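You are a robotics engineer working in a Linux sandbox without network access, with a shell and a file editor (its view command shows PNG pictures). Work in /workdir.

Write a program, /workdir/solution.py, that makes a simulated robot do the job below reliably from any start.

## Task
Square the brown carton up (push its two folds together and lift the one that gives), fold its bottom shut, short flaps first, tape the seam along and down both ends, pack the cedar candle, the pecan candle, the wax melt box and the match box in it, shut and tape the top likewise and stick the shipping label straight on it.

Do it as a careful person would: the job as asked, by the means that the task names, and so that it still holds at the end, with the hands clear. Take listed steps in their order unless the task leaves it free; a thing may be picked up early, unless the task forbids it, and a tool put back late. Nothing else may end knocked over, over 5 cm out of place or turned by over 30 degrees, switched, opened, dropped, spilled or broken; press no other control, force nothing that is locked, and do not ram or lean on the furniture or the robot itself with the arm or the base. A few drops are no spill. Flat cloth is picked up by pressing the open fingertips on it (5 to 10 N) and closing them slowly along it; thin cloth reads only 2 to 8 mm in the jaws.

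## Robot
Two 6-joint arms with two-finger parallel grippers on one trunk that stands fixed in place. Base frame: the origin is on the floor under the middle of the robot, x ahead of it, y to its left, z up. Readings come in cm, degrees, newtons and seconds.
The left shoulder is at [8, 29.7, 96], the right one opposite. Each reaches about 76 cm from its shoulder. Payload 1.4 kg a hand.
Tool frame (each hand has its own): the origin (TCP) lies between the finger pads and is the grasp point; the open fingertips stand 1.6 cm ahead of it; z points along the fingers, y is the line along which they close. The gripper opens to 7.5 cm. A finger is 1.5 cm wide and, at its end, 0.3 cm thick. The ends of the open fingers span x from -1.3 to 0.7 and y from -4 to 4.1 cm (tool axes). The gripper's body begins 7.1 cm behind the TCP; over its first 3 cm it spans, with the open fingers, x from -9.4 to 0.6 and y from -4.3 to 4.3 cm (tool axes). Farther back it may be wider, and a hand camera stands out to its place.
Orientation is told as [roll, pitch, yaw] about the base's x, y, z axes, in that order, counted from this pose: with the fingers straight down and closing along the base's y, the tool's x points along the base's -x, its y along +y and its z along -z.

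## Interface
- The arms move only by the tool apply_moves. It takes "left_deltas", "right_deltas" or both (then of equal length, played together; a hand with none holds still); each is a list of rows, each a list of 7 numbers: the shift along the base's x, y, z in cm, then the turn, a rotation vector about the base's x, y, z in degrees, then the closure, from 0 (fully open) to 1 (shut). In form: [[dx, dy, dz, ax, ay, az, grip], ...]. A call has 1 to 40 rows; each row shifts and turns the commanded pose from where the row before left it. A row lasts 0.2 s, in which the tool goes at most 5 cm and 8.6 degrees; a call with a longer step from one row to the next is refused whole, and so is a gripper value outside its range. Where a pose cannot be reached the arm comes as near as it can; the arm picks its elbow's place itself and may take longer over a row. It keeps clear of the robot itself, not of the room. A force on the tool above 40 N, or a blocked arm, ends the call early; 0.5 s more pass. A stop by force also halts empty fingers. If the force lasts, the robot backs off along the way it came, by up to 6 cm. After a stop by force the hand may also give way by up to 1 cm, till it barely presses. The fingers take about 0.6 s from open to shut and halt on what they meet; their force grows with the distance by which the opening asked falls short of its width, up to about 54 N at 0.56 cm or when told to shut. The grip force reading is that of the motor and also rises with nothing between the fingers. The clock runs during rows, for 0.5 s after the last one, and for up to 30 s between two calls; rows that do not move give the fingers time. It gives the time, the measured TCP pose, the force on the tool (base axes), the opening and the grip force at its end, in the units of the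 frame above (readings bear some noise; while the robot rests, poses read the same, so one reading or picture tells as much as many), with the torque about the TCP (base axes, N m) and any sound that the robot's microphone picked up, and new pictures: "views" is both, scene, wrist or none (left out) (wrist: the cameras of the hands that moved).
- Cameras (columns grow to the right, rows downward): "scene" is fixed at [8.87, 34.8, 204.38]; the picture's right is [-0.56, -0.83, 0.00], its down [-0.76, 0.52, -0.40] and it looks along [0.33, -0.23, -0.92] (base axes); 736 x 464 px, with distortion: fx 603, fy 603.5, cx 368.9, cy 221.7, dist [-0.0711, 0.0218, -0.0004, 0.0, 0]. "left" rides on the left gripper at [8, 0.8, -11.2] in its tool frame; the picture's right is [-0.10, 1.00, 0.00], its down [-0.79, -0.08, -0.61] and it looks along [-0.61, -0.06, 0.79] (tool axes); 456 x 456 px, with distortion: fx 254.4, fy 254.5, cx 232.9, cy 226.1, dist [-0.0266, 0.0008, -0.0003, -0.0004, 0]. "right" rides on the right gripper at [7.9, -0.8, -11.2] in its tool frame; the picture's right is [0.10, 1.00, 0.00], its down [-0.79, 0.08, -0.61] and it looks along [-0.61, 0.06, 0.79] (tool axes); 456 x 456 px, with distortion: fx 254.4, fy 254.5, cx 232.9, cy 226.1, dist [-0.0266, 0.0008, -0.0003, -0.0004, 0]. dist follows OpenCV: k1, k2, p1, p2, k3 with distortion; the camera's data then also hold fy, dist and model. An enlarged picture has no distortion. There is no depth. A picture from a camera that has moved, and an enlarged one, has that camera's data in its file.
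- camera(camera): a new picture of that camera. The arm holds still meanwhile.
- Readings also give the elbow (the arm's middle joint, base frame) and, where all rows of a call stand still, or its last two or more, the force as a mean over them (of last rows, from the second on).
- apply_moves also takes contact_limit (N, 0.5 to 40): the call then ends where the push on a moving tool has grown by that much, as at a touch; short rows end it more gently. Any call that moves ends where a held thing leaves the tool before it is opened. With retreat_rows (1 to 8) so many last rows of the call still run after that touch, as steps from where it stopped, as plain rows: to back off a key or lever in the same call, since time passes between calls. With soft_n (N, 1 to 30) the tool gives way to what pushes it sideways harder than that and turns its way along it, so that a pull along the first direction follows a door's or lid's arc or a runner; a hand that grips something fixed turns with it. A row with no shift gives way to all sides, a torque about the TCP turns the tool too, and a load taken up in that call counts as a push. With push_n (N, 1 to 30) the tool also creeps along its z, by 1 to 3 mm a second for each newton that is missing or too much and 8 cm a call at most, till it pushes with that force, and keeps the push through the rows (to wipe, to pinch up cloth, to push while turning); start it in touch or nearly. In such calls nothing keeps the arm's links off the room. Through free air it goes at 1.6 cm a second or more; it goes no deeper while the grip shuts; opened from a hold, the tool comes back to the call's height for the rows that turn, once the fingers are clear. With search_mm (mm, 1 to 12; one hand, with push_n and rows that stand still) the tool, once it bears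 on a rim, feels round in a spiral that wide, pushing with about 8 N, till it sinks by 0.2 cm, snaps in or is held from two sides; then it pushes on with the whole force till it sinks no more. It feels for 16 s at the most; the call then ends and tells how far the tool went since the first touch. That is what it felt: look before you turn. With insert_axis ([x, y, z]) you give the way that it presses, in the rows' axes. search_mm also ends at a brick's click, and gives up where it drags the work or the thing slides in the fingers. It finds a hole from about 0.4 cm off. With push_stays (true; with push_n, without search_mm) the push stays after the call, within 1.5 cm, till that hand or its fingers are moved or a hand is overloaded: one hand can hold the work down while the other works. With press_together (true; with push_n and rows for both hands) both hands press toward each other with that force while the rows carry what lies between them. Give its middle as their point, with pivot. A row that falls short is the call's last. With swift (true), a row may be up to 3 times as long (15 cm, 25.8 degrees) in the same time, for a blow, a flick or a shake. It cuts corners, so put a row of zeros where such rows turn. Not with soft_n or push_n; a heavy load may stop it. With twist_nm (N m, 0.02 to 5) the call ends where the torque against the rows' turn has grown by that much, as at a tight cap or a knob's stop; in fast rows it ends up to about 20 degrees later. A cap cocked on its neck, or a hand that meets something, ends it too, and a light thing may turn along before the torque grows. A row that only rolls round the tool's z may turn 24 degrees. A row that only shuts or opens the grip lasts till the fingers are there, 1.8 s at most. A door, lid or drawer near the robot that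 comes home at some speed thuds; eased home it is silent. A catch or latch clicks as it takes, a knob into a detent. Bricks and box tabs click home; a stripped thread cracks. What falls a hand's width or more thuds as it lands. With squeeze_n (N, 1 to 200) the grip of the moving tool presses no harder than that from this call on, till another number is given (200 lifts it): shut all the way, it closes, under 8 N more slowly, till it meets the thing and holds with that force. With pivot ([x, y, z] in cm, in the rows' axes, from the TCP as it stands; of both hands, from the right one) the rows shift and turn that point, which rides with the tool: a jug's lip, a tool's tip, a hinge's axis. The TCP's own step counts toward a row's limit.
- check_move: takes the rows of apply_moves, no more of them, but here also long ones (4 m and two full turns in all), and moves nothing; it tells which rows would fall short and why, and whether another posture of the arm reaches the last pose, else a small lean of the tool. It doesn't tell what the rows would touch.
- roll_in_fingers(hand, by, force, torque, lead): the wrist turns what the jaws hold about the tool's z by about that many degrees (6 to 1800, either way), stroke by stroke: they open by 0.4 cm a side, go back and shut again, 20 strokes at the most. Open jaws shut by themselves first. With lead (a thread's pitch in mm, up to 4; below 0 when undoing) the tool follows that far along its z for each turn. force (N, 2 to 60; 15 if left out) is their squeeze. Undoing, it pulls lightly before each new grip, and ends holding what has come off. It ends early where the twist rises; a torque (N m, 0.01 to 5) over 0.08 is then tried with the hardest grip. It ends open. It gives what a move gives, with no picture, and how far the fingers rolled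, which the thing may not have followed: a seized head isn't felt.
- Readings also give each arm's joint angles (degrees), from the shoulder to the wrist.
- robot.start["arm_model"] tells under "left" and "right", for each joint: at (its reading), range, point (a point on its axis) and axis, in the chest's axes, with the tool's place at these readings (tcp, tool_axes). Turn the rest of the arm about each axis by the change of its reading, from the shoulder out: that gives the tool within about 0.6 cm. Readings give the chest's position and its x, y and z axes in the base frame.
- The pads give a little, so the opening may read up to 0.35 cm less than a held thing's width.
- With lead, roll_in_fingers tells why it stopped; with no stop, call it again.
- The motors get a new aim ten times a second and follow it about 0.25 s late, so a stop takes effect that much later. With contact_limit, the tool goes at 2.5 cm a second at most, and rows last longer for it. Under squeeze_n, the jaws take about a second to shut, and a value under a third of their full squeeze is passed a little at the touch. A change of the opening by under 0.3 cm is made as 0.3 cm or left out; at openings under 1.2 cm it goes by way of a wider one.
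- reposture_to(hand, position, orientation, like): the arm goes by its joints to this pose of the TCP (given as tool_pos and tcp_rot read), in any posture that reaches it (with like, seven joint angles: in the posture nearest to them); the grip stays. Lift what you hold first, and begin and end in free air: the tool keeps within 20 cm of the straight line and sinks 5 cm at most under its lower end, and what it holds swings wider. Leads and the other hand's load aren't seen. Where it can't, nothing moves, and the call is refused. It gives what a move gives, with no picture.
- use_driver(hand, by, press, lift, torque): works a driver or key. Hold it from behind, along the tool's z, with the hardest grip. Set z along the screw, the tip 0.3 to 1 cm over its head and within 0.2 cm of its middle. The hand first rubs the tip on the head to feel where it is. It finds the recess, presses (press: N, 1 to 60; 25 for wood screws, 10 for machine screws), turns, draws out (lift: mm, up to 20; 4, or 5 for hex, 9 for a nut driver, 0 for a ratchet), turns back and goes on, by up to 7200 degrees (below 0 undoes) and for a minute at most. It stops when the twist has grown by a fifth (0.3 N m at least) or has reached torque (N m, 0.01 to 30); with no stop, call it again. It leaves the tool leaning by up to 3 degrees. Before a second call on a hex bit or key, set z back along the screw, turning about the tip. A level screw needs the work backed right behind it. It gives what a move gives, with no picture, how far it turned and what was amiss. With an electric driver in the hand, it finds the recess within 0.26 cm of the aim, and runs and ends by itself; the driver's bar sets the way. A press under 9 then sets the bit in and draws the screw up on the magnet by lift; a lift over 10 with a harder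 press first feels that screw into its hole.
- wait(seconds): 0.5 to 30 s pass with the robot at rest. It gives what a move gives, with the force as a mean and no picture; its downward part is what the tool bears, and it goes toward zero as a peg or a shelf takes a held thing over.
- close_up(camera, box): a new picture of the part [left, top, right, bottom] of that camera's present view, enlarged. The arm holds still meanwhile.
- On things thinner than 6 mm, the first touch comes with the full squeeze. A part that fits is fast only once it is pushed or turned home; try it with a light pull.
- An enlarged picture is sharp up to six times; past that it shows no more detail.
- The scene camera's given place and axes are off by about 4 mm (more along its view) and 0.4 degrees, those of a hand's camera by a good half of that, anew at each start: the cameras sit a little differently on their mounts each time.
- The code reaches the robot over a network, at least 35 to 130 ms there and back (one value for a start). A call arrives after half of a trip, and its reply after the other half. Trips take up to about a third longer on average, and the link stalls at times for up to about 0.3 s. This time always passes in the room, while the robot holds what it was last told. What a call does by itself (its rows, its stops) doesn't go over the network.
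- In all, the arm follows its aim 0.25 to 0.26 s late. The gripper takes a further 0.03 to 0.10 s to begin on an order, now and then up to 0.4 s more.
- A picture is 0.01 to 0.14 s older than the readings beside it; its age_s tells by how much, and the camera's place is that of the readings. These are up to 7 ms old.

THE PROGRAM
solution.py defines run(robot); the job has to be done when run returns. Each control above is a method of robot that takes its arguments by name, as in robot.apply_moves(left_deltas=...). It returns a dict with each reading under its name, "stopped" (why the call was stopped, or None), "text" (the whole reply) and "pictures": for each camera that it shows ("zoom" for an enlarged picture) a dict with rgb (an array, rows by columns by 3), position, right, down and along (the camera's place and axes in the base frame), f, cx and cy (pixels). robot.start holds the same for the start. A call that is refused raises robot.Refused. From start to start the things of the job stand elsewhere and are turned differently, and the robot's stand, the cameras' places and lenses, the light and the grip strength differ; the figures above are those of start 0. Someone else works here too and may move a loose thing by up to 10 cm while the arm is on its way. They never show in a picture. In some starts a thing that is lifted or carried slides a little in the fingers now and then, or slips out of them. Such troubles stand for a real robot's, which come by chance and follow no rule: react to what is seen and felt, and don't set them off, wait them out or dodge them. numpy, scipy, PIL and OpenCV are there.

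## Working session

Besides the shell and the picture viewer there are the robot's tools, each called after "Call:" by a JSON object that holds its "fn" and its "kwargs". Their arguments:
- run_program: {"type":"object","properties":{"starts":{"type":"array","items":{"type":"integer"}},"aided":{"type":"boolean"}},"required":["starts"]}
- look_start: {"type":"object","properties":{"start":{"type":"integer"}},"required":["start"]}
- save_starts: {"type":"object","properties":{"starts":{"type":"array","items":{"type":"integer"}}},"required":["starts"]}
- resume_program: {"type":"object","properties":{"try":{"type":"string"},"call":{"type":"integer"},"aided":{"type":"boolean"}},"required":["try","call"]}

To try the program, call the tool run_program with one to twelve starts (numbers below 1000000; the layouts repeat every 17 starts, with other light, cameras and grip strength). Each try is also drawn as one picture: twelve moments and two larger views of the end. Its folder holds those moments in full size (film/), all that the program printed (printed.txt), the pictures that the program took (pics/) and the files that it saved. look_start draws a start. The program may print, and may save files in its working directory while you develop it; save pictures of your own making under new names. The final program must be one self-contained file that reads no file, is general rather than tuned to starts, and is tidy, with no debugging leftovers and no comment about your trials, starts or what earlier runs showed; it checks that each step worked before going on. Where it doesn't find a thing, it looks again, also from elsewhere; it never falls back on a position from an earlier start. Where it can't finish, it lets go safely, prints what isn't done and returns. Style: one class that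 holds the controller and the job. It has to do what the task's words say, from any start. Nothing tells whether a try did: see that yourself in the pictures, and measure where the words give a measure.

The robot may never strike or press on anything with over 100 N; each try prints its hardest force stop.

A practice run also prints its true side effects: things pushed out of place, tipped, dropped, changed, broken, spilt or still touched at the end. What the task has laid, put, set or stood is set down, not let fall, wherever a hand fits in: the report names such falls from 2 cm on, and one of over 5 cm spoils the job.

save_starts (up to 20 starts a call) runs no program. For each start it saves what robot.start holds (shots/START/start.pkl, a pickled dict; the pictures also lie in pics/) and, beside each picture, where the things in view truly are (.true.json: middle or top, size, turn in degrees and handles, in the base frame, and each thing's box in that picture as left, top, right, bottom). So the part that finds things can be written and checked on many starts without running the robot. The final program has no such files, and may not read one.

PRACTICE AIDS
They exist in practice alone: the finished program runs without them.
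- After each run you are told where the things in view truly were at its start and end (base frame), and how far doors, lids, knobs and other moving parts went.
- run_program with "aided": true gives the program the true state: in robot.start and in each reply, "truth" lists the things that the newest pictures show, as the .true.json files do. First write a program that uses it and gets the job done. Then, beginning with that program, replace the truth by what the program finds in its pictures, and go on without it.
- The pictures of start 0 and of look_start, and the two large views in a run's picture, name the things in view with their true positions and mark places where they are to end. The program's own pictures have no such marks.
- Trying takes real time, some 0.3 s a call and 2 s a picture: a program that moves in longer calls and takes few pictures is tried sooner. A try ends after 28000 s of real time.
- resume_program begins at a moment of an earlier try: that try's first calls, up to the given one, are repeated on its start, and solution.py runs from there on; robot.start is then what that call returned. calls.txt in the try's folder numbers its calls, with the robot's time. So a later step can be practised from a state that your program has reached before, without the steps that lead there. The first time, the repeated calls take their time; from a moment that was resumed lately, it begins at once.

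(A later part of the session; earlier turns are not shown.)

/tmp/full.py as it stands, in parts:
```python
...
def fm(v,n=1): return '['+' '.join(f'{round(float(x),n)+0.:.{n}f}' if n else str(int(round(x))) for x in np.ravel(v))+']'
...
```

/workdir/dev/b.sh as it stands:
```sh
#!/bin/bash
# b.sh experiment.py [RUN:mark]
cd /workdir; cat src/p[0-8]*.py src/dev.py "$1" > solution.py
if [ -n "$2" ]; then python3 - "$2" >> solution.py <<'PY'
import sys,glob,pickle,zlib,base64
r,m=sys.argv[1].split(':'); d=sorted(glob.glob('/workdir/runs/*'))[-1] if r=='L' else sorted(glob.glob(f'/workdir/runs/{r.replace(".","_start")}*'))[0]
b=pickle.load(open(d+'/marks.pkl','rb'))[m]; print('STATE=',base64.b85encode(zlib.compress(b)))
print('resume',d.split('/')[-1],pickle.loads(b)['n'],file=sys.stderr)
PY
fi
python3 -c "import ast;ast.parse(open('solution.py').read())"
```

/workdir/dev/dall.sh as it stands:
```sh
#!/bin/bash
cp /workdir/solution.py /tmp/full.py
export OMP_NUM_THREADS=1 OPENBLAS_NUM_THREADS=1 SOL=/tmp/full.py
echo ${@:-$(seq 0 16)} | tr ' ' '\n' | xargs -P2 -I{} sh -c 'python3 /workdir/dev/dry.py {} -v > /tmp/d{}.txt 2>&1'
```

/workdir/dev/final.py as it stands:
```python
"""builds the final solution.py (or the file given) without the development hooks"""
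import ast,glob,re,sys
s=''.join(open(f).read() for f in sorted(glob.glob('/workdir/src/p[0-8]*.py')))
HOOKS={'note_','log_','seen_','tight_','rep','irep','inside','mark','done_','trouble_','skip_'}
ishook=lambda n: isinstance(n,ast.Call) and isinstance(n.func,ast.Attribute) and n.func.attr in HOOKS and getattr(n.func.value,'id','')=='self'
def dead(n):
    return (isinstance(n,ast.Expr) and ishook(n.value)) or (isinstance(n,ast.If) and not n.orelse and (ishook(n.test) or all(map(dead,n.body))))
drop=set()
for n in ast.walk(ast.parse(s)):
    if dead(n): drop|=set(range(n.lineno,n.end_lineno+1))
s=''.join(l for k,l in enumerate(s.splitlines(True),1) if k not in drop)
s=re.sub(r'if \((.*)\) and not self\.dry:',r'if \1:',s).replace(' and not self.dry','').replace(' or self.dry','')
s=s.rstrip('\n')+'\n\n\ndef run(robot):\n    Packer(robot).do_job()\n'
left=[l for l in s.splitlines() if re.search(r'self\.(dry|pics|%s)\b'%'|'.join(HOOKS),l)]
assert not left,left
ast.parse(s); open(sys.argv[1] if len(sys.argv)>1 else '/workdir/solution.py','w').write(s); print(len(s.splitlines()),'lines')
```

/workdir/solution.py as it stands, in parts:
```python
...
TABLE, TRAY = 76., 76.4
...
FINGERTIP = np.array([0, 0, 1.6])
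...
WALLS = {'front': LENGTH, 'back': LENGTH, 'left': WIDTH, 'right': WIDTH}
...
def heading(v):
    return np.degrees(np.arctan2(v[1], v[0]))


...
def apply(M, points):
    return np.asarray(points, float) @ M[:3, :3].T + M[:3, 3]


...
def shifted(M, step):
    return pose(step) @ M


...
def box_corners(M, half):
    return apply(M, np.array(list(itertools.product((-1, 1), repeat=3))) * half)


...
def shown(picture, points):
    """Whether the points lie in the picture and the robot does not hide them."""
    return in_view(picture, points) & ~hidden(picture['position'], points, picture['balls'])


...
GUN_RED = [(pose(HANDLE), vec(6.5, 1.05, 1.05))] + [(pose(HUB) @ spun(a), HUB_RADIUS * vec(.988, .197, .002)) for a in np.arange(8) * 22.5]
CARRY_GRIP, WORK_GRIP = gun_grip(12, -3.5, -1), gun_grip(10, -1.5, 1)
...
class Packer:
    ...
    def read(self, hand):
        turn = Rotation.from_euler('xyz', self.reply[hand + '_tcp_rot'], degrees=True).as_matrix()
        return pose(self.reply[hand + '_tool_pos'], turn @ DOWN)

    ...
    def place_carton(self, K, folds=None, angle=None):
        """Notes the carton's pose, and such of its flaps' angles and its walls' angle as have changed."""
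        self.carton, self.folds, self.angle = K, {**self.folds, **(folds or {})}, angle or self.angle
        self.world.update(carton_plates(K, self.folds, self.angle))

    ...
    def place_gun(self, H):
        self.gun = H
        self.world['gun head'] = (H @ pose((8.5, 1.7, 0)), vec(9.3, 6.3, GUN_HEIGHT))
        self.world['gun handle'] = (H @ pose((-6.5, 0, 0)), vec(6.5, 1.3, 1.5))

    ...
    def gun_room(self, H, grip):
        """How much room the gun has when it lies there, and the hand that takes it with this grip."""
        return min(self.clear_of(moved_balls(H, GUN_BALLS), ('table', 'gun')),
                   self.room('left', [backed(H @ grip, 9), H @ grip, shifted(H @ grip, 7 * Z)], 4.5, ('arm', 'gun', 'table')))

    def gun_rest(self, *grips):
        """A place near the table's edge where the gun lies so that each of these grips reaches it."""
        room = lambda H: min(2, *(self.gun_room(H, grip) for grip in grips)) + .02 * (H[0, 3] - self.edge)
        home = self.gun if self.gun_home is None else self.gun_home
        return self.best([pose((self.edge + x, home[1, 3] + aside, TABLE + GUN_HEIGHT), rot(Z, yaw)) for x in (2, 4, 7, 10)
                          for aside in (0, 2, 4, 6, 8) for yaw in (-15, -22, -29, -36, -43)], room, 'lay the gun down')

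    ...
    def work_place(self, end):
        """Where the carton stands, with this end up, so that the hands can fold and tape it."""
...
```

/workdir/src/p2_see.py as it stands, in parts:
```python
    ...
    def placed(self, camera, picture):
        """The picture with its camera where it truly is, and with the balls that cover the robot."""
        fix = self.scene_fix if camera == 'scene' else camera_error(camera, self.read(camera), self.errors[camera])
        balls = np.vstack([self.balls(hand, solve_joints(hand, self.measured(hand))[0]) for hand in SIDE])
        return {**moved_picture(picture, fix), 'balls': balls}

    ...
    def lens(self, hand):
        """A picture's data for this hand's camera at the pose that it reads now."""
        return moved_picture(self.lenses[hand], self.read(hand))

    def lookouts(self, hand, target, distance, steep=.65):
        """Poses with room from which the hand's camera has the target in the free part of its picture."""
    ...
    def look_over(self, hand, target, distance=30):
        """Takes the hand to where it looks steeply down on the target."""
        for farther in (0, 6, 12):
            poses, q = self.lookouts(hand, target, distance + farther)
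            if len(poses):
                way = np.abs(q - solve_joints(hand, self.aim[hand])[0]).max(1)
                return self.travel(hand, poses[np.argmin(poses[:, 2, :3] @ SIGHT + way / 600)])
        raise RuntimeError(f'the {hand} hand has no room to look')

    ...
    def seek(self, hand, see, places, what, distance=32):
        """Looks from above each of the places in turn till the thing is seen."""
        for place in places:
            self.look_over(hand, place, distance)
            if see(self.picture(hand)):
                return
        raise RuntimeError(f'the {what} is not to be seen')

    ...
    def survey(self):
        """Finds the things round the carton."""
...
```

```bash
cd /workdir && python3 - <<'EOF'
p='src/p2_see.py'; s=open(p).read()
s=s.replace("for farther in (0, 6, 12):","for farther in (0, 6, 12, -distance / 7, -distance / 4):")
s=s.replace('''        """Looks from above each of the places in turn till the thing is seen."""
        for place in places:
            self.look_over(hand, place, distance)
''','''        """Looks from above each of the places in turn, as far as the hand gets there, till the thing is seen."""
        for place in places:
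            with contextlib.suppress(RuntimeError):
                self.look_over(hand, place, distance)
''')
open(p,'w').write(s)
EOF
cat > dev/e_lost.py <<'EOF'
def experiment(c):
    c.verbose=False
    c.survey(); c.place_carton(c.work_place(1),{(w,e):90 for w in WALLS for e in(1,-1)},90)
    c.gun_home=c.gun; rest=c.gun_rest(WORK_GRIP,CARRY_GRIP)
    for H in (rest,shifted(rest,-5*X)):
        c.place_gun(H); del c.world['gun head'],c.world['gun handle']
        lost=np.r_[apply(H@WORK_GRIP,FINGERTIP)[:2],TRAY]; red=np.concatenate([box_corners(H@M,h) for M,h in GUN_RED]); o=[]
        for place in (lost,H[:3,3],c.bench+50*Y,c.bench+20*Y):
            n=[len(c.lookouts('left',place,d)[0]) for d in (42,48,54,36,31.5)]
            try:
                c.look_over('left',place,42); v=f"{shown(c.placed('left',c.lens('left')),red).mean():.2f}"
            except RuntimeError as e: v=str(e)[-12:]
            o.append(f'{n} {v}')
        print(c.robot.layout,fm(H[:2,3]),f'{heading(H[:,0]):.0f}',' | '.join(o),f'room {c.gun_room(H,WORK_GRIP):.1f}')
EOF
dev/b.sh dev/e_lost.py && timeout 250 dev/dall.sh 11 1 9 12 0 2 7 16; for i in 11 1 9 12 0 2 7 16; do grep -a "room\|Error" /tmp/d$i.txt | cut -c1-220; done; cp bak/solution_120.py solution.py; sed -n 268,290p src/p2_see.py; sed -n 26,36p src/p7_pack.py
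```

```text
11 [27.0 45.8] -43 [0, 0, 0, 57, 59] 1.00 | [0, 0, 0, 41, 84] 1.00 | [69, 23, 0, 91, 137] 1.00 | [65, 22, 0, 108, 122] 0.56 room 2.0
11 [22.0 45.8] -43 [0, 0, 0, 30, 47] 1.00 | [0, 0, 0, 6, 50] 1.00 | [78, 16, 0, 118, 138] 0.92 | [76, 28, 0, 122, 117] 0.33 room 1.2
1 [24.0 47.8] -29 [0, 0, 0, 41, 46] 1.00 | [0, 0, 0, 37, 66] 0.97 | [53, 1, 0, 82, 130] 0.89 | [51, 4, 0, 95, 113] 0.00 room 1.1
1 [19.0 47.8] -29 [0, 0, 0, 20, 36] 1.00 | [0, 0, 0, 4, 39] 1.00 | [59, 2, 0, 104, 132] 0.94 | [56, 0, 0, 101, 107] 0.00 room 1.3
9 [30.0 50.5] -15 [13, 0, 0, 67, 74] 1.00 | [13, 0, 0, 66, 93] 1.00 | [55, 12, 0, 98, 108] 1.00 | [45, 0, 0, 87, 112] 0.72 room 1.8
9 [25.0 50.5] -15 [1, 0, 0, 60, 73] 1.00 | [0, 0, 0, 50, 65] 1.00 | [62, 14, 0, 90, 113] 1.00 | [48, 0, 0, 104, 122] 0.44 room 1.8
12 [35.0 55.5] -15 [40, 10, 0, 80, 89] 0.99 | [62, 5, 0, 83, 96] 0.97 | [76, 52, 9, 98, 98] 1.00 | [74, 13, 0, 101, 124] 0.00 room 1.5
12 [30.0 55.5] -15 [44, 0, 0, 85, 99] 1.00 | [31, 0, 0, 65, 71] 1.00 | [73, 40, 4, 90, 124] 1.00 | [68, 10, 0, 97, 121] 0.00 room 0.8
0 [32.0 46.8] -43 [14, 0, 0, 73, 79] 1.00 | [10, 0, 0, 66, 112] 1.00 | [79, 58, 17, 107, 100] 1.00 | [83, 37, 4, 97, 119] 0.88 room 2.0
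0 [27.0 46.8] -43 [0, 0, 0, 70, 82] 1.00 | [0, 0, 0, 45, 74] 1.00 | [71, 53, 13, 99, 126] 0.97 | [88, 43, 4, 119, 124] 0.44 room 3.5
2 [37.0 46.6] -43 [42, 4, 0, 91, 106] 1.00 | [55, 1, 0, 88, 129] 1.00 | [78, 66, 30, 104, 102] 1.00 | [82, 49, 24, 92, 97] 0.00 room 2.5
2 [32.0 46.6] -43 [19, 0, 0, 90, 117] 1.00 | [6, 0, 0, 79, 92] 0.96 | [64, 59, 28, 87, 119] 0.94 | [76, 48, 29, 96, 113] 0.00 room 4.4
7 [27.0 52.5] -43 [13, 0, 0, 57, 59] 1.00 | [10, 0, 0, 60, 82] 1.00 | [73, 40, 3, 110, 111] 0.94 | [72, 16, 0, 96, 122] 0.00 room 2.0
7 [22.0 52.5] -43 [3, 0, 0, 57, 65] 1.00 | [0, 0, 0, 41, 51] 1.00 | [76, 33, 2, 96, 125] 0.94 | [60, 18, 0, 118, 133] 0.04 room 3.5
16 [32.0 56.8] -43 [36, 10, 0, 70, 77] 1.00 | [54, 0, 0, 75, 83] 0.94 | [70, 59, 27, 78, 83] 1.00 | [86, 36, 6, 103, 123] 0.00 room 2.0
16 [27.0 56.8] -43 [35, 0, 0, 74, 86] 1.00 | [22, 0, 0, 62, 58] 1.00 | [62, 42, 24, 73, 89] 0.94 | [75, 35, 2, 113, 141] 0.00 room 6.0
            raise RuntimeError('the hand cameras do not agree on the carton')

    def survey(self):
        """Finds the things round the carton."""
        self.find_bench()
        whole = self.picture('scene')
        self.card = card_colour(whole, plate_points(carton_plates(self.carton, None, FLAT)))
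        for see in (self.see_items, self.see_gun, self.see_label):
            see(whole)
        beside = lambda *steps: [self.bench + (x, y, 3) for y in steps for x in (0, -6)]
        known = lambda M: [] if M is None else [M[:3, 3]]
        self.seek('right', self.see_label, known(self.label) + beside(-28, -36), 'label', 28)
        self.park('right', self.bench)
        self.seek('left', lambda picture: self.see_cloth(picture) or self.see_gun(picture),
                  known(self.gun) + beside(50, 58, 42), 'tape gun', 42)
        middle = [np.mean([M[:3, 3] for M in self.items.values()], 0)] * 2 if self.items else []
        self.seek('left', lambda picture: self.see_items(picture) and len(self.items) == len(ITEMS), middle + beside(30, 38), 'goods')
        middle = np.mean([M[:2, 3] for M in self.items.values()], 0)
        self.world['tray'] = (pose((*middle, TABLE + .6), self.items['wax melt box'][:3, :3]), vec(9.5, 8.5, .6))
        del self.world['unknown']

    def find_item(self, name):
        """Looks for the thing in the carton, where the hand lost it, where it stood, and round the tray."""
        if 'item ' + name not in self.world and self.search_carton(name):
            return
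        last = self.items[name][:3, 3].copy()
        places = [place for place in (self.lost_at, last, last - 9 * X, last + 9 * Y, last - 9 * Y) if place is not None]
        self.seek('left', lambda picture: self.see_items(picture, [name], 60), places, name)

    def grasp(self, name, at, style):
        """Shuts the fingers on the thing. False if it is not between them."""
```

```bash
cd /workdir && python3 dev/final.py && python3 dev/lint.py solution.py | tail -2; diff solution.py bak/solution_120.py; grep -n -i "truth\|pickle\|open(\|\.dry\|log_\|note_\b" solution.py | head; cp solution.py bak/solution_121.py; cp -r src bak/src_121; tail -5 solution.py
```

```text
2551 lines
undefined attrs set() unread set()
long lines 0 140
1192c1192
<         for farther in (0, 6, 12, -distance / 7, -distance / 4):
---
>         for farther in (0, 6, 12):
1404c1404
<         """Looks from above each of the places in turn, as far as the hand gets there, till the thing is seen."""
---
>         """Looks from above each of the places in turn till the thing is seen."""
1406,1407c1406
<             with contextlib.suppress(RuntimeError):
<                 self.look_over(hand, place, distance)
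---
>             self.look_over(hand, place, distance)
        print('The carton is packed, taped and labelled.')


def run(robot):
    Packer(robot).do_job()
```

Call:
{"fn": "run_program", "kwargs": {"starts": [266,279,280,281,282,283,284,285,286,287,288,289]}}

```text
start 266: the program ran to its end; ended at 1442 s after 838 calls; force stops 0; side effects: none; picture: runs/121_start266/film.png
truly, at the start (base frame, cm): brown carton middle [39.1, 0.1, 76.2], turned -81.0 degrees; cedar candle middle [52.7, 29.9, 78.3], turned -86.0 degrees; brown carton inside top [34.7, -0.6, 83.6], turned -81.0 degrees; pecan candle middle [45.5, 20.4, 78.3], turned -86.0 degrees; wax melt box middle [53.5, 20.9, 77.8], turned -86.0 degrees; match box middle [44.7, 29.5, 77.5], turned -86.0 degrees; shipping label middle [41.3, -33.6, 83.5], turned -62.0 degrees; teal t-shirt middle [39.1, 63.9, 79.1], its own corners (two of the hem, then the upper outer ends) [[35.9, 62.8, 76.9], [38.5, 62.1, 76.1], [44.9, 55.3, 76.1], [36.4, 73.9, 76.2]], the middle of its top edge [43.5, 65.6, 76.2], 21% lying open; label feeder middle [43.6, -32.4, 79.7], turned -62.0 degrees; red tape gun middle [45.7, 43.5, 78.9], turned 0.0 degrees; brown carton right bottom flap middle [33.5, -18.7, 76.4], turned to -0.0 degrees (shut 90.0, open 0.0); brown carton back bottom flap middle [32.6, -15.5, 77.1], turned to 0.0 degrees (shut 90.0, open 0.0); brown carton right wall middle [41.8, -17.5, 76.4], turned to 2.0 degrees (shut 90.0, open 0.0); brown carton back wall middle [41.3, -14.2, 77.1], turned to 178.0 degrees (shut 90.0, open 0.0); order tray middle [49.0, 25.1, 76.6], turned -86.0 degrees; top left desk drawer middle [40.5, 59.6, 59.5], slid to 0.0 (shut 0.0, open 29.7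)
truly, at the end (base frame, cm): brown carton middle [50.5, -4.3, 81.2], turned -128.0 degrees; cedar candle middle [51.3, 29.9, 78.3], turned -85.0 degrees; brown carton inside top [44.7, 0.3, 76.8], turned -128.0 degrees; pecan candle middle [40.1, 0.5, 78.5], turned -156.0 degrees; wax melt box middle [46.3, -6.7, 79.1], turned -126.0 degrees; match box middle [45.7, 5.6, 77.8], turned -140.0 degrees; shipping label middle [41.3, -33.6, 83.5], turned -63.0 degrees; label feeder middle [43.6, -32.4, 79.7], turned -63.0 degrees; red tape gun middle [44.6, 43.3, 78.9], turned 0.0 degrees; brown carton right top flap middle [37.8, -8.3, 89.6], turned to -0.1 degrees (shut 90.0, open 0.0); order tray middle [47.6, 25.1, 76.6], turned -86.0 degrees; teal t-shirt middle [39.1, 63.9, 79.1], its own corners (two of the hem, then the upper outer ends) [[35.9, 62.8, 76.9], [38.5, 62.1, 76.1], [44.9, 55.3, 76.1], [36.4, 73.9, 76.2]], the middle of its top edge [43.5, 65.6, 76.2], 21% lying open; brown carton right wall middle [37.8, -8.3, 81.2], turned to 87.4 degrees (shut 90.0, open 0.0); brown carton back top flap middle [38.5, 4.4, 90.0], turned to 1.2 degrees (shut 90.0, open 0.0); brown carton left top flap middle [51.0, 8.4, 89.6], turned to 1.2 degrees (shut 90.0, open 0.0); brown carton back wall middle [38.4, 4.5, 81.2], turned to 92.6 degrees (shut 90.0, open 0.0)
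truly, parts that move: brown carton right bottom flap turns from 90 (shut) to 0 (open) degrees: -0 at the start, -0 to 172 on the way, 89.8 at the end; brown carton back bottom flap turns from 90 (shut) to 0 (open) degrees: 0 at the start, -0.9 to 90.4 on the way, 90.1 at the end; brown carton right wall turns from 90 (shut) to 0 (open) degrees: 2 at the start, 2 to 135 on the way, 87.4 at the end; brown carton back wall turns from 90 (shut) to 0 (open) degrees: 178 at the start, 45 to 178 on the way, 92.6 at the end; top left desk drawer slides from 0 (shut) to 297 (open) mm: 0 at the start, 0 to 0 on the way, 0 at the end; brown carton back top flap turns from 90 (shut) to 0 (open) degrees: 0 at the start, -1.5 to 8 on the way, 1.2 at the end; brown carton left wall turns from 90 (shut) to 0 (open) degrees: 2 at the start, 2 to 135 on the way, 87.4 at the end; brown carton left bottom flap turns from 90 (shut) to 0 (open) degrees: 0 at the start, -0.5 to 172 on the way, 89.8 at the end
Could not square the carton up: the carton does not open.
Could not square the carton up: the carton does not open.
Could not pack the wax melt box: the wax melt box is not to be seen.
Could not pack the wax melt box: the wax melt box is not to be seen.
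Could not pack the wax melt box: the wax melt box is not to be seen.
Could not pack the wax melt box: the wax melt box is not to be seen.
Could not pack the wax melt box: the wax melt box is not to be seen.
Could not pack the wax melt box: the wax melt box is not to be seen.
Not done: pack the wax melt box, pack the cedar candle, pack the pecan candle, fold the top shut, tape the top, put the tape gun back, lay the label on, press the label on

start 279: the program ran to its end; ended at 1499 s after 720 calls; force stops 0; side effects: none; picture: runs/121_start279/film.png
truly, at the start (base frame, cm): brown carton middle [38.0, 6.0, 76.2], turned -72.0 degrees; cedar candle middle [52.5, 34.5, 78.3], turned -90.0 degrees; brown carton inside top [33.8, 4.7, 83.6], turned -72.0 degrees; pecan candle middle [44.7, 25.5, 78.3], turned -90.0 degrees; wax melt box middle [52.7, 25.5, 77.8], turned -90.0 degrees; match box middle [44.5, 34.6, 77.5], turned -90.0 degrees; shipping label middle [40.5, -33.5, 83.5], turned -77.0 degrees; brown carton back bottom flap middle [34.2, -10.4, 77.1], turned to 0.0 degrees (shut 90.0, open 0.0); brown carton front bottom flap middle [29.7, 3.4, 76.2], turned to 0.0 degrees (shut 90.0, open 0.0); brown carton left bottom flap middle [29.1, 6.6, 76.8], turned to 0.0 degrees (shut 90.0, open 0.0); brown carton back wall middle [42.5, -7.7, 77.1], turned to 178.0 degrees (shut 90.0, open 0.0); brown carton left wall middle [37.0, 9.1, 76.8], turned to 2.0 degrees (shut 90.0, open 0.0); teal t-shirt middle [39.1, 68.9, 79.1], its own corners (two of the hem, then the upper outer ends) [[35.9, 67.8, 76.9], [38.5, 67.2, 76.1], [44.9, 60.3, 76.1], [36.4, 78.9, 76.2]], the middle of its top edge [43.4, 70.6, 76.2], 21% lying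 open; brown carton back top flap middle [50.8, -5.0, 77.1], turned to 0.0 degrees (shut 90.0, open 0.0); brown carton front top flap middle [46.4, 8.7, 76.2], turned to 0.0 degrees (shut 90.0, open 0.0); brown carton left top flap middle [45.0, 11.7, 76.8], turned to 0.0 degrees (shut 90.0, open 0.0)
truly, at the end (base frame, cm): brown carton middle [48.5, -6.8, 81.2], turned -135.0 degrees; shipping label middle [41.5, 0.3, 86.5], turned -45.0 degrees; label feeder middle [43.0, -32.9, 79.7], turned -77.0 degrees; red tape gun middle [43.9, 46.9, 78.9], turned 1.0 degrees; order tray middle [48.5, 30.0, 76.6], turned -90.0 degrees; brown carton right wall middle [35.8, -9.0, 81.2], turned to 91.0 degrees (shut 90.0, open 0.0); brown carton right top flap middle [38.5, -6.4, 85.9], turned to 89.9 degrees (shut 90.0, open 0.0); teal t-shirt middle [39.1, 68.9, 79.0], its own corners (two of the hem, then the upper outer ends) [[35.9, 67.8, 76.9], [38.5, 67.2, 76.1], [44.9, 60.3, 76.1], [36.4, 78.9, 76.2]], the middle of its top edge [43.4, 70.6, 76.2], 21% lying open; brown carton front top flap middle [45.9, -4.2, 86.3], turned to 90.2 degrees (shut 90.0, open 0.0); brown carton back wall middle [38.2, 3.9, 81.2], turned to 89.0 degrees (shut 90.0, open 0.0); brown carton back top flap middle [40.8, 1.3, 86.3], turned to 90.2 degrees (shut 90.0, open 0.0); brown carton left top flap middle [48.3, 3.5, 85.9], turned to 89.9 degrees (shut 90.0, open 0.0)
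truly, parts that move: brown carton back bottom flap turns from 90 (shut) to 0 (open) degrees: 0 at the start, -0.9 to 90.4 on the way, 90 at the end; brown carton front bottom flap turns from 90 (shut) to 0 (open) degrees: 0 at the start, 0 to 90.4 on the way, 90 at the end; brown carton left bottom flap turns from 90 (shut) to 0 (open) degrees: 0 at the start, -0.5 to 172 on the way, 89.7 at the end; brown carton back wall turns from 90 (shut) to 0 (open) degrees: 178 at the start, 45 to 178 on the way, 89 at the end; brown carton left wall turns from 90 (shut) to 0 (open) degrees: 2 at the start, 2 to 135 on the way, 91 at the end; brown carton back top flap turns from 90 (shut) to 0 (open) degrees: 0 at the start, -0.5 to 90.4 on the way, 90.2 at the end; brown carton front top flap turns from 90 (shut) to 0 (open) degrees: 0 at the start, -1.7 to 90.4 on the way, 90.2 at the end; brown carton left top flap turns from 90 (shut) to 0 (open) degrees: 0 at the start, 0 to 158.4 on the way, 89.9 at the end
The carton is packed, taped and labelled.

start 280: the program ran to its end; ended at 1627 s after 771 calls; force stops 0; side effects: none; picture: runs/121_start280/film.png
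truly, at the start (base frame, cm): brown carton middle [39.0, -0.2, 76.2], turned -97.0 degrees; cedar candle middle [31.1, 27.8, 78.3], turned -11.0 degrees; brown carton inside top [34.6, 0.3, 83.6], turned -97.0 degrees; pecan candle middle [38.5, 18.4, 78.3], turned -11.0 degrees; wax melt box middle [40.0, 26.3, 77.8], turned -11.0 degrees; match box middle [29.5, 19.9, 77.5], turned -11.0 degrees; shipping label middle [34.3, -35.1, 83.5], turned -109.0 degrees; brown carton back bottom flap middle [28.6, -13.5, 77.1], turned to 0.0 degrees (shut 90.0, open 0.0); brown carton front bottom flap middle [30.3, 0.9, 76.2], turned to 0.0 degrees (shut 90.0, open 0.0); brown carton right bottom flap middle [28.5, -16.8, 76.4], turned to -0.0 degrees (shut 90.0, open 0.0); brown carton left bottom flap middle [31.1, 4.1, 76.8], turned to 0.0 degrees (shut 90.0, open 0.0); brown carton back wall middle [37.2, -14.6, 77.1], turned to 178.0 degrees (shut 90.0, open 0.0); order tray middle [34.8, 23.0, 76.6], turned -11.0 degrees; brown carton right wall middle [36.8, -17.8, 76.4], turned to 2.0 degrees (shut 90.0, open 0.0); brown carton left wall middle [39.4, 3.0, 76.8], turned to 2.0 degrees (shut 90.0, open 0.0); brown carton back top flap middle [45.9, -15.7, 77.1], turned to 0.0 degrees (shut 90.0, open 0.0)
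truly, at the end (base frame, cm): brown carton middle [44.8, -7.6, 81.2], turned -141.0 degrees; pecan candle middle [39.1, -4.2, 78.5], turned 12.0 degrees; shipping label middle [38.2, 0.0, 86.5], turned -49.0 degrees; red tape gun middle [40.2, 42.4, 78.9], turned -1.0 degrees; order tray middle [34.8, 23.0, 76.6], turned -11.0 degrees; teal t-shirt middle [34.1, 63.9, 79.1], its own corners (two of the hem, then the upper outer ends) [[30.9, 62.8, 76.9], [33.5, 62.1, 76.1], [39.9, 55.3, 76.1], [31.4, 73.9, 76.2]], the middle of its top edge [38.5, 65.6, 76.2], 21% lying open; label feeder middle [36.7, -36.0, 79.7], turned -109.0 degrees; brown carton back wall middle [35.6, 4.1, 81.2], turned to 89.1 degrees (shut 90.0, open 0.0); brown carton back top flap middle [37.9, 1.2, 86.3], turned to 90.2 degrees (shut 90.0, open 0.0); folded booklet middle [56.0, 53.0, 76.1], turned 5.0 degrees; brown carton left top flap middle [45.6, 2.7, 85.9], turned to 89.9 degrees (shut 90.0, open 0.0); brown carton left wall middle [48.5, 5.0, 81.2], turned to 90.9 degrees (shut 90.0, open 0.0)
truly, parts that move: brown carton back bottom flap turns from 90 (shut) to 0 (open) degrees: 0 at the start, -1.3 to 90.5 on the way, 90 at the end; brown carton front bottom flap turns from 90 (shut) to 0 (open) degrees: 0 at the start, 0 to 90.5 on the way, 90 at the end; brown carton right bottom flap turns from 90 (shut) to 0 (open) degrees: -0 at the start, -0 to 172 on the way, 89.7 at the end; brown carton left bottom flap turns from 90 (shut) to 0 (open) degrees: 0 at the start, 0 to 172 on the way, 89.7 at the end; brown carton back wall turns from 90 (shut) to 0 (open) degrees: 178 at the start, 45 to 178 on the way, 89.1 at the end; brown carton right wall turns from 90 (shut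) to 0 (open) degrees: 2 at the start, 2 to 135 on the way, 90.9 at the end; brown carton left wall turns from 90 (shut) to 0 (open) degrees: 2 at the start, 2 to 135 on the way, 90.9 at the end; brown carton back top flap turns from 90 (shut) to 0 (open) degrees: 0 at the start, -1.4 to 90.4 on the way, 90.2 at the end
The carton is packed, taped and labelled.

start 281: the program ran to its end; ended at 1615 s after 763 calls; force stops 0; side effects: none; picture: runs/121_start281/film.png
truly, at the start (base frame, cm): brown carton middle [36.5, 6.6, 76.2], turned -102.0 degrees; cedar candle middle [45.5, 34.4, 78.3], turned -91.0 degrees; brown carton inside top [32.1, 7.5, 83.6], turned -102.0 degrees; pecan candle middle [37.5, 25.6, 78.3], turned -91.0 degrees; wax melt box middle [45.5, 25.4, 77.8], turned -91.0 degrees; match box middle [37.5, 34.7, 77.5], turned -91.0 degrees; shipping label middle [39.3, -30.5, 83.5], turned -116.0 degrees; label feeder middle [41.7, -31.6, 79.7], turned -116.0 degrees; order tray middle [41.4, 30.0, 76.6], turned -91.0 degrees; brown carton left bottom flap middle [29.0, 11.5, 76.8], turned to 0.0 degrees (shut 90.0, open 0.0); brown carton left wall middle [37.2, 9.8, 76.8], turned to 2.0 degrees (shut 90.0, open 0.0); brown carton front bottom flap middle [27.9, 8.4, 76.2], turned to 0.0 degrees (shut 90.0, open 0.0); red tape gun middle [41.2, 48.3, 78.9], turned 0.0 degrees; brown carton left top flap middle [45.4, 8.1, 76.8], turned to 0.0 degrees (shut 90.0, open 0.0); brown carton right wall middle [32.9, -10.8, 76.4], turned to 2.0 degrees (shut 90.0, open 0.0); brown carton right top flap middle [41.1, -12.4, 76.4], turned to -0.0 degrees (shut 90.0, open 0.0)
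truly, at the end (base frame, cm): brown carton middle [44.9, -5.6, 81.2], turned -134.0 degrees; shipping label middle [37.6, 1.2, 86.5], turned -44.0 degrees; label feeder middle [41.7, -31.6, 79.7], turned -116.0 degrees; red tape gun middle [39.4, 47.7, 78.9], turned 1.0 degrees; order tray middle [41.4, 30.0, 76.6], turned -91.0 degrees; brown carton right wall middle [32.1, -8.2, 81.2], turned to 89.4 degrees (shut 90.0, open 0.0); brown carton right top flap middle [34.7, -5.5, 85.9], turned to 89.9 degrees (shut 90.0, open 0.0); teal t-shirt middle [34.1, 68.9, 79.0], its own corners (two of the hem, then the upper outer ends) [[30.9, 67.8, 76.9], [33.5, 67.2, 76.1], [39.9, 60.3, 76.1], [31.4, 78.9, 76.2]], the middle of its top edge [38.4, 70.6, 76.2], 21% lying open; brown carton back wall middle [34.1, 4.6, 81.2], turned to 90.6 degrees (shut 90.0, open 0.0); brown carton back top flap middle [36.7, 2.0, 86.3], turned to 90.2 degrees (shut 90.0, open 0.0); brown carton left top flap middle [44.3, 4.6, 85.9], turned to 89.9 degrees (shut 90.0, open 0.0); brown carton front top flap middle [42.3, -3.0, 86.3], turned to 90.2 degrees (shut 90.0, open 0.0); brown carton left wall middle [46.8, 7.3, 81.2], turned to 89.4 degrees (shut 90.0, open 0.0); brown carton right bottom flap middle [34.7, -5.5, 76.5], turned to 89.7 degrees (shut 90.0, open 0.0); blunt pencil middle [47.5, -65.1, 76.4], turned -91.0 degrees; folded booklet middle [56.0, 58.0, 76.1], turned 5.0 degrees
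truly, parts that move: brown carton left bottom flap turns from 90 (shut) to 0 (open) degrees: 0 at the start, -0.5 to 172 on the way, 89.7 at the end; brown carton left wall turns from 90 (shut) to 0 (open) degrees: 2 at the start, 2 to 135 on the way, 89.4 at the end; brown carton front bottom flap turns from 90 (shut) to 0 (open) degrees: 0 at the start, 0 to 90.6 on the way, 90 at the end; brown carton left top flap turns from 90 (shut) to 0 (open) degrees: 0 at the start, 0 to 161.5 on the way, 89.9 at the end; brown carton right wall turns from 90 (shut) to 0 (open) degrees: 2 at the start, 2 to 135 on the way, 89.4 at the end; brown carton right top flap turns from 90 (shut) to 0 (open) degrees: -0 at the start, -0.9 to 166 on the way, 89.9 at the end; brown carton right bottom flap turns from 90 (shut) to 0 (open) degrees: -0 at the start, -0 to 172 on the way, 89.7 at the end; brown carton back wall turns from 90 (shut) to 0 (open) degrees: 178 at the start, 45 to 178 on the way, 90.6 at the end
The carton is packed, taped and labelled.

start 282: the program ran to its end; ended at 1686 s after 813 calls; force stops 0; side effects: none; picture: runs/121_start282/film.png
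truly, at the start (base frame, cm): brown carton middle [48.9, 3.6, 76.2], turned -86.0 degrees; cedar candle middle [59.3, 21.6, 78.3], turned 171.0 degrees; brown carton inside top [44.4, 3.2, 83.6], turned -86.0 degrees; pecan candle middle [51.6, 30.6, 78.3], turned 171.0 degrees; wax melt box middle [50.4, 22.7, 77.8], turned 171.0 degrees; match box middle [60.7, 29.5, 77.5], turned 171.0 degrees; shipping label middle [50.9, -29.9, 83.5], turned -87.0 degrees; brown carton back bottom flap middle [41.2, -11.5, 77.1], turned to 0.0 degrees (shut 90.0, open 0.0); brown carton right bottom flap middle [41.8, -14.7, 76.4], turned to -0.0 degrees (shut 90.0, open 0.0); brown carton front bottom flap middle [40.1, 2.9, 76.2], turned to 0.0 degrees (shut 90.0, open 0.0); brown carton left bottom flap middle [40.3, 6.2, 76.8], turned to 0.0 degrees (shut 90.0, open 0.0); brown carton back wall middle [49.9, -10.9, 77.1], turned to 178.0 degrees (shut 90.0, open 0.0); brown carton left wall middle [48.6, 6.8, 76.8], turned to 2.0 degrees (shut 90.0, open 0.0); teal t-shirt middle [49.1, 68.9, 79.1], its own corners (two of the hem, then the upper outer ends) [[45.9, 67.8, 76.9], [48.5, 67.2, 76.1], [54.9, 60.3, 76.1], [46.4, 78.9, 76.2]], the middle of its top edge [53.4, 70.6, 76.2], 21% lying open; brown carton back top flap middle [58.6, -10.3, 77.1], turned to 0.0 degrees (shut 90.0, open 0.0); red tape gun middle [54.9, 45.6, 78.9], turned 7.0 degrees
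truly, at the end (base frame, cm): brown carton middle [48.8, -7.5, 81.2], turned -146.0 degrees; shipping label middle [42.9, 0.6, 86.5], turned -55.0 degrees; label feeder middle [53.5, -29.8, 79.7], turned -87.0 degrees; brown carton right wall middle [35.7, -7.5, 81.2], turned to 88.8 degrees (shut 90.0, open 0.0); brown carton right top flap middle [38.7, -5.4, 85.9], turned to 89.9 degrees (shut 90.0, open 0.0); red tape gun middle [53.6, 45.3, 78.9], turned 7.0 degrees; order tray middle [55.5, 26.2, 76.6], turned 171.0 degrees; brown carton back wall middle [40.2, 4.6, 81.2], turned to 91.2 degrees (shut 90.0, open 0.0); brown carton front top flap middle [46.7, -4.5, 86.3], turned to 90.3 degrees (shut 90.0, open 0.0); brown carton back top flap middle [42.3, 1.6, 86.3], turned to 90.3 degrees (shut 90.0, open 0.0); brown carton left top flap middle [50.3, 2.4, 85.9], turned to 89.9 degrees (shut 90.0, open 0.0); teal t-shirt middle [49.1, 68.9, 79.1], its own corners (two of the hem, then the upper outer ends) [[45.9, 67.8, 76.9], [48.5, 67.2, 76.1], [54.9, 60.3, 76.1], [46.4, 78.9, 76.2]], the middle of its top edge [53.4, 70.6, 76.2], 21% lying open
truly, parts that move: brown carton back bottom flap turns from 90 (shut) to 0 (open) degrees: 0 at the start, 0 to 90.5 on the way, 90 at the end; brown carton right bottom flap turns from 90 (shut) to 0 (open) degrees: -0 at the start, -0.4 to 172 on the way, 89.7 at the end; brown carton front bottom flap turns from 90 (shut) to 0 (open) degrees: 0 at the start, 0 to 90.5 on the way, 90 at the end; brown carton left bottom flap turns from 90 (shut) to 0 (open) degrees: 0 at the start, -0.5 to 172 on the way, 89.7 at the end; brown carton back wall turns from 90 (shut) to 0 (open) degrees: 178 at the start, 45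 to 178 on the way, 91.2 at the end; brown carton left wall turns from 90 (shut) to 0 (open) degrees: 2 at the start, 2 to 135 on the way, 88.8 at the end; brown carton back top flap turns from 90 (shut) to 0 (open) degrees: 0 at the start, -1.3 to 90.4 on the way, 90.3 at the end; brown carton left top flap turns from 90 (shut) to 0 (open) degrees: 0 at the start, -1.8 to 161.6 on the way, 89.9 at the end
The carton is packed, taped and labelled.

start 283: the program ran to its end; ended at 1607 s after 768 calls; force stops 0; side effects: none; picture: runs/121_start283/film.png
truly, at the start (base frame, cm): brown carton middle [39.1, 0.1, 76.2], turned -81.0 degrees; cedar candle middle [52.7, 29.9, 78.3], turned -86.0 degrees; brown carton inside top [34.7, -0.6, 83.6], turned -81.0 degrees; pecan candle middle [45.5, 20.4, 78.3], turned -86.0 degrees; wax melt box middle [53.5, 20.9, 77.8], turned -86.0 degrees; match box middle [44.7, 29.5, 77.5], turned -86.0 degrees; shipping label middle [41.3, -33.6, 83.5], turned -62.0 degrees; label feeder middle [43.6, -32.4, 79.7], turned -62.0 degrees; teal t-shirt middle [39.1, 63.9, 79.1], its own corners (two of the hem, then the upper outer ends) [[35.9, 62.8, 76.9], [38.5, 62.1, 76.1], [44.9, 55.3, 76.1], [36.4, 73.9, 76.2]], the middle of its top edge [43.5, 65.6, 76.2], 21% lying open; brown carton right bottom flap middle [33.5, -18.7, 76.4], turned to -0.0 degrees (shut 90.0, open 0.0); brown carton back bottom flap middle [32.6, -15.5, 77.1], turned to 0.0 degrees (shut 90.0, open 0.0); red tape gun middle [45.7, 43.5, 78.9], turned 0.0 degrees; brown carton right wall middle [41.8, -17.5, 76.4], turned to 2.0 degrees (shut 90.0, open 0.0); brown carton back wall middle [41.3, -14.2, 77.1], turned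 to 178.0 degrees (shut 90.0, open 0.0); blunt pencil middle [52.5, -70.1, 76.4], turned -91.0 degrees; brown carton back top flap middle [49.9, -12.9, 77.1], turned to 0.0 degrees (shut 90.0, open 0.0)
truly, at the end (base frame, cm): brown carton middle [45.4, -7.5, 81.2], turned -148.0 degrees; shipping label middle [39.9, 1.0, 86.5], turned -57.0 degrees; label feeder middle [43.6, -32.4, 79.7], turned -62.0 degrees; red tape gun middle [44.3, 43.1, 78.9], turned 0.0 degrees; order tray middle [49.0, 25.1, 76.6], turned -86.0 degrees; teal t-shirt middle [39.1, 63.9, 79.1], its own corners (two of the hem, then the upper outer ends) [[35.9, 62.8, 76.9], [38.5, 62.1, 76.1], [44.9, 55.3, 76.1], [36.4, 73.9, 76.2]], the middle of its top edge [43.5, 65.6, 76.2], 21% lying open; brown carton right wall middle [32.1, -7.0, 81.2], turned to 87.6 degrees (shut 90.0, open 0.0); brown carton right top flap middle [35.2, -4.9, 85.9], turned to 89.9 degrees (shut 90.0, open 0.0); brown carton back wall middle [37.0, 4.8, 81.2], turned to 92.4 degrees (shut 90.0, open 0.0); brown carton back top flap middle [39.0, 1.7, 86.3], turned to 90.2 degrees (shut 90.0, open 0.0); brown carton front top flap middle [43.4, -4.3, 86.3], turned to 90.2 degrees (shut 90.0, open 0.0); brown carton right bottom flap middle [35.2, -4.9, 76.5], turned to 89.7 degrees (shut 90.0, open 0.0); brown carton left top flap middle [47.2, 2.3, 85.9], turned to 89.9 degrees (shut 90.0, open 0.0); brown carton left wall middle [50.3, 4.3, 81.2], turned to 87.6 degrees (shut 90.0, open 0.0); folded booklet middle [61.0, 53.0, 76.1], turned 5.0 degrees
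truly, parts that move: brown carton right bottom flap turns from 90 (shut) to 0 (open) degrees: -0 at the start, -0 to 172 on the way, 89.7 at the end; brown carton back bottom flap turns from 90 (shut) to 0 (open) degrees: 0 at the start, -0.4 to 90.4 on the way, 90 at the end; brown carton right wall turns from 90 (shut) to 0 (open) degrees: 2 at the start, 2 to 135 on the way, 87.6 at the end; brown carton back wall turns from 90 (shut) to 0 (open) degrees: 178 at the start, 45 to 178 on the way, 92.4 at the end; brown carton back top flap turns from 90 (shut) to 0 (open) degrees: 0 at the start, -1 to 90.4 on the way, 90.2 at the end; brown carton left bottom flap turns from 90 (shut) to 0 (open) degrees: 0 at the start, 0 to 172 on the way, 89.7 at the end; brown carton left wall turns from 90 (shut) to 0 (open) degrees: 2 at the start, 2 to 135 on the way, 87.6 at the end; brown carton front bottom flap turns from 90 (shut) to 0 (open) degrees: 0 at the start, 0 to 90.4 on the way, 90 at the end
The carton is packed, taped and labelled.

start 284: the program ran to its end; ended at 1574 s after 780 calls; force stops 0; side effects: none; picture: runs/121_start284/film.png
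truly, at the start (base frame, cm): brown carton middle [43.2, 10.8, 76.2], turned -79.0 degrees; cedar candle middle [50.2, 31.3, 78.3], turned 163.0 degrees; brown carton inside top [38.8, 10.0, 83.6], turned -79.0 degrees; pecan candle middle [43.7, 41.4, 78.3], turned 163.0 degrees; wax melt box middle [41.5, 33.7, 77.8], turned 163.0 degrees; match box middle [52.5, 39.0, 77.5], turned 163.0 degrees; shipping label middle [47.6, -23.4, 83.5], turned -68.0 degrees; brown carton back bottom flap middle [37.3, -5.0, 77.1], turned to 0.0 degrees (shut 90.0, open 0.0); brown carton front bottom flap middle [34.6, 9.2, 76.2], turned to 0.0 degrees (shut 90.0, open 0.0); order tray middle [47.0, 36.5, 76.6], turned 163.0 degrees; brown carton left bottom flap middle [34.4, 12.5, 76.8], turned to 0.0 degrees (shut 90.0, open 0.0); brown carton back wall middle [45.9, -3.4, 77.1], turned to 178.0 degrees (shut 90.0, open 0.0); brown carton left wall middle [42.6, 14.0, 76.8], turned to 2.0 degrees (shut 90.0, open 0.0); brown carton left top flap middle [50.8, 15.6, 76.8], turned to 0.0 degrees (shut 90.0, open 0.0); brown carton front top flap middle [51.8, 12.5, 76.2], turned to 0.0 degrees (shut 90.0, open 0.0); brown carton back top flap middle [54.5, -1.7, 77.1], turned to 0.0 degrees (shut 90.0, open 0.0)
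truly, at the end (base frame, cm): brown carton middle [48.5, -6.8, 81.2], turned -149.0 degrees; shipping label middle [43.1, 1.6, 86.5], turned -58.0 degrees; order tray middle [47.0, 36.4, 76.6], turned 164.0 degrees; label feeder middle [50.0, -22.5, 79.7], turned -68.0 degrees; brown carton right wall middle [35.4, -6.0, 81.2], turned to 88.5 degrees (shut 90.0, open 0.0); brown carton right top flap middle [38.5, -4.0, 85.9], turned to 89.9 degrees (shut 90.0, open 0.0); red tape gun middle [51.1, 55.5, 78.9], turned -1.0 degrees; brown carton back wall middle [40.6, 5.8, 81.2], turned to 91.5 degrees (shut 90.0, open 0.0); brown carton back top flap middle [42.5, 2.6, 86.3], turned to 90.2 degrees (shut 90.0, open 0.0); brown carton front top flap middle [46.7, -3.6, 86.3], turned to 90.2 degrees (shut 90.0, open 0.0); brown carton right bottom flap middle [38.5, -4.0, 76.5], turned to 89.7 degrees (shut 90.0, open 0.0); brown carton left top flap middle [50.6, 3.0, 85.9], turned to 89.9 degrees (shut 90.0, open 0.0)
truly, parts that move: brown carton back bottom flap turns from 90 (shut) to 0 (open) degrees: 0 at the start, 0 to 90.4 on the way, 90 at the end; brown carton front bottom flap turns from 90 (shut) to 0 (open) degrees: 0 at the start, -0.1 to 90.4 on the way, 90 at the end; brown carton left bottom flap turns from 90 (shut) to 0 (open) degrees: 0 at the start, -0.4 to 172 on the way, 89.7 at the end; brown carton back wall turns from 90 (shut) to 0 (open) degrees: 178 at the start, 45 to 178 on the way, 91.5 at the end; brown carton left wall turns from 90 (shut) to 0 (open) degrees: 2 at the start, 2 to 135 on the way, 88.5 at the end; brown carton left top flap turns from 90 (shut) to 0 (open) degrees: 0 at the start, 0 to 161.5 on the way, 89.9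 at the end; brown carton front top flap turns from 90 (shut) to 0 (open) degrees: 0 at the start, -1.6 to 90.3 on the way, 90.2 at the end; brown carton back top flap turns from 90 (shut) to 0 (open) degrees: 0 at the start, -1.3 to 90.4 on the way, 90.2 at the end
The carton is packed, taped and labelled.

start 285: the program ran to its end; ended at 2867 s after 1600 calls; force stops 0; side effects: none; picture: runs/121_start285/film.png
truly, at the start (base frame, cm): brown carton middle [38.5, 8.9, 76.2], turned -81.0 degrees; cedar candle middle [49.5, 41.8, 78.3], turned -82.0 degrees; brown carton inside top [34.1, 8.2, 83.6], turned -81.0 degrees; pecan candle middle [43.0, 31.8, 78.3], turned -82.0 degrees; wax melt box middle [51.0, 32.9, 77.8], turned -82.0 degrees; match box middle [41.6, 40.8, 77.5], turned -82.0 degrees; shipping label middle [44.9, -26.5, 83.5], turned -75.0 degrees; order tray middle [46.2, 36.8, 76.6], turned -82.0 degrees; label feeder middle [47.4, -25.9, 79.7], turned -75.0 degrees; brown carton left wall middle [38.1, 12.1, 76.8], turned to 2.0 degrees (shut 90.0, open 0.0); brown carton left bottom flap middle [29.8, 10.8, 76.8], turned to 0.0 degrees (shut 90.0, open 0.0); brown carton left top flap middle [46.3, 13.4, 76.8], turned to 0.0 degrees (shut 90.0, open 0.0); brown carton front bottom flap middle [29.9, 7.5, 76.2], turned to 0.0 degrees (shut 90.0, open 0.0); brown carton front top flap middle [47.2, 10.2, 76.2], turned to 0.0 degrees (shut 90.0, open 0.0); red tape gun middle [44.7, 55.5, 78.9], turned -1.0 degrees; brown carton right bottom flap middle [33.0, -10.0, 76.4], turned to -0.0 degrees (shut 90.0, open 0.0)
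truly, at the end (base frame, cm): brown carton middle [47.4, -7.8, 81.2], turned -146.0 degrees; shipping label middle [41.3, 0.9, 86.5], turned -57.0 degrees; order tray middle [46.2, 36.8, 76.6], turned -82.0 degrees; label feeder middle [47.4, -25.9, 79.7], turned -75.0 degrees; red tape gun middle [44.0, 55.0, 78.9], turned 0.0 degrees; brown carton right top flap middle [37.4, -5.6, 85.9], turned to 91.0 degrees (shut 90.0, open 0.0); blunt pencil middle [52.5, -60.1, 76.4], turned -91.0 degrees; brown carton right wall middle [34.3, -7.6, 81.2], turned to 89.0 degrees (shut 90.0, open 0.0); blunt pencil middle [54.7, -60.1, 76.4], turned -90.0 degrees; brown carton front top flap middle [45.4, -4.8, 86.3], turned to 90.2 degrees (shut 90.0, open 0.0); brown carton back top flap middle [41.0, 1.3, 86.3], turned to 90.0 degrees (shut 90.0, open 0.0); expired member card middle [62.0, -54.0, 76.0], turned -85.0 degrees; teal t-shirt middle [39.1, 73.9, 79.1], its own corners (two of the hem, then the upper outer ends) [[35.9, 72.8, 76.9], [38.5, 72.1, 76.1], [44.9, 65.3, 76.1], [36.4, 83.9, 76.2]], the middle of its top edge [43.5, 75.6, 76.2], 21% lying open
truly, parts that move: brown carton left wall turns from 90 (shut) to 0 (open) degrees: 2 at the start, 2 to 135 on the way, 89 at the end; brown carton left bottom flap turns from 90 (shut) to 0 (open) degrees: 0 at the start, -1.4 to 172 on the way, 89.7 at the end; brown carton left top flap turns from 90 (shut) to 0 (open) degrees: 0 at the start, -0.8 to 161.3 on the way, 89.9 at the end; brown carton front bottom flap turns from 90 (shut) to 0 (open) degrees: 0 at the start, -4.3 to 90.3 on the way, 90 at the end; brown carton front top flap turns from 90 (shut) to 0 (open) degrees: 0 at the start, -6 to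 90.4 on the way, 90.2 at the end; brown carton right bottom flap turns from 90 (shut) to 0 (open) degrees: -0 at the start, -0 to 172 on the way, 89.7 at the end; brown carton back bottom flap turns from 90 (shut) to 0 (open) degrees: 0 at the start, -7.8 to 90.4 on the way, 90 at the end; brown carton right wall turns from 90 (shut) to 0 (open) degrees: 2 at the start, 2 to 135 on the way, 89 at the end
Could not square the carton up: the carton is lost from sight.
Could not square the carton up: the carton is lost from sight.
Could not tape the top: the tape does not lie on the seam.
Could not tape the top: the tape does not lie on the seam.
Could not press the label on: the label does not lie straight on the carton.
Could not press the label on: no room to press the label on.
Could not press the label on: no room to press the label on.
Could not press the label on: no room to press the label on.
Could not press the label on: no room to press the label on.
Could not press the label on: no room to press the label on.
Not done: press the label on

start 286: the program ran to its end; ended at 1556 s after 754 calls; force stops 0; side effects: none; picture: runs/121_start286/film.png
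truly, at the start (base frame, cm): brown carton middle [37.9, 0.7, 76.2], turned -86.0 degrees; cedar candle middle [30.2, 20.3, 78.3], turned 82.0 degrees; brown carton inside top [33.5, 0.4, 83.6], turned -86.0 degrees; pecan candle middle [39.2, 28.1, 78.3], turned 82.0 degrees; wax melt box middle [31.3, 29.2, 77.8], turned 82.0 degrees; match box middle [38.1, 19.1, 77.5], turned 82.0 degrees; shipping label middle [34.1, -33.3, 83.5], turned -94.0 degrees; label feeder middle [36.7, -33.5, 79.7], turned -94.0 degrees; order tray middle [34.8, 24.2, 76.6], turned 82.0 degrees; red tape gun middle [38.8, 43.7, 78.9], turned 4.0 degrees; brown carton left bottom flap middle [29.4, 3.4, 76.8], turned to 0.0 degrees (shut 90.0, open 0.0); brown carton left wall middle [37.7, 3.9, 76.8], turned to 2.0 degrees (shut 90.0, open 0.0); brown carton left top flap middle [46.1, 4.5, 76.8], turned to 0.0 degrees (shut 90.0, open 0.0); brown carton right bottom flap middle [30.7, -17.6, 76.4], turned to -0.0 degrees (shut 90.0, open 0.0); brown carton front bottom flap middle [29.2, 0.1, 76.2], turned to 0.0 degrees (shut 90.0, open 0.0); brown carton back bottom flap middle [30.1, -14.3, 77.1], turned to 0.0 degrees (shut 90.0, open 0.0)
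truly, at the end (base frame, cm): brown carton middle [45.2, -6.4, 81.2], turned -140.0 degrees; shipping label middle [38.8, 0.9, 86.5], turned -50.0 degrees; label feeder middle [36.8, -33.5, 79.7], turned -94.0 degrees; red tape gun middle [37.4, 43.3, 78.9], turned 4.0 degrees; order tray middle [34.7, 24.5, 76.6], turned 82.0 degrees; teal t-shirt middle [34.1, 63.9, 79.1], its own corners (two of the hem, then the upper outer ends) [[30.9, 62.8, 76.9], [33.5, 62.2, 76.1], [39.9, 55.3, 76.1], [31.4, 73.9, 76.2]], the middle of its top edge [38.4, 65.6, 76.2], 21% lying open; brown carton right wall middle [32.2, -7.5, 81.2], turned to 89.6 degrees (shut 90.0, open 0.0); brown carton right top flap middle [35.0, -5.1, 85.9], turned to 90.0 degrees (shut 90.0, open 0.0); brown carton back wall middle [35.7, 5.0, 81.2], turned to 90.4 degrees (shut 90.0, open 0.0); brown carton back top flap middle [38.0, 2.2, 86.3], turned to 90.3 degrees (shut 90.0, open 0.0); brown carton front top flap middle [42.8, -3.5, 86.3], turned to 90.3 degrees (shut 90.0, open 0.0); folded booklet middle [56.0, 53.0, 76.1], turned 5.0 degrees; brown carton left top flap middle [45.8, 3.8, 85.9], turned to 90.0 degrees (shut 90.0, open 0.0); brown carton left wall middle [48.6, 6.1, 81.2], turned to 89.6 degrees (shut 90.0, open 0.0); rubber stamp middle [65.0, -37.0, 79.9], turned -90.0 degrees
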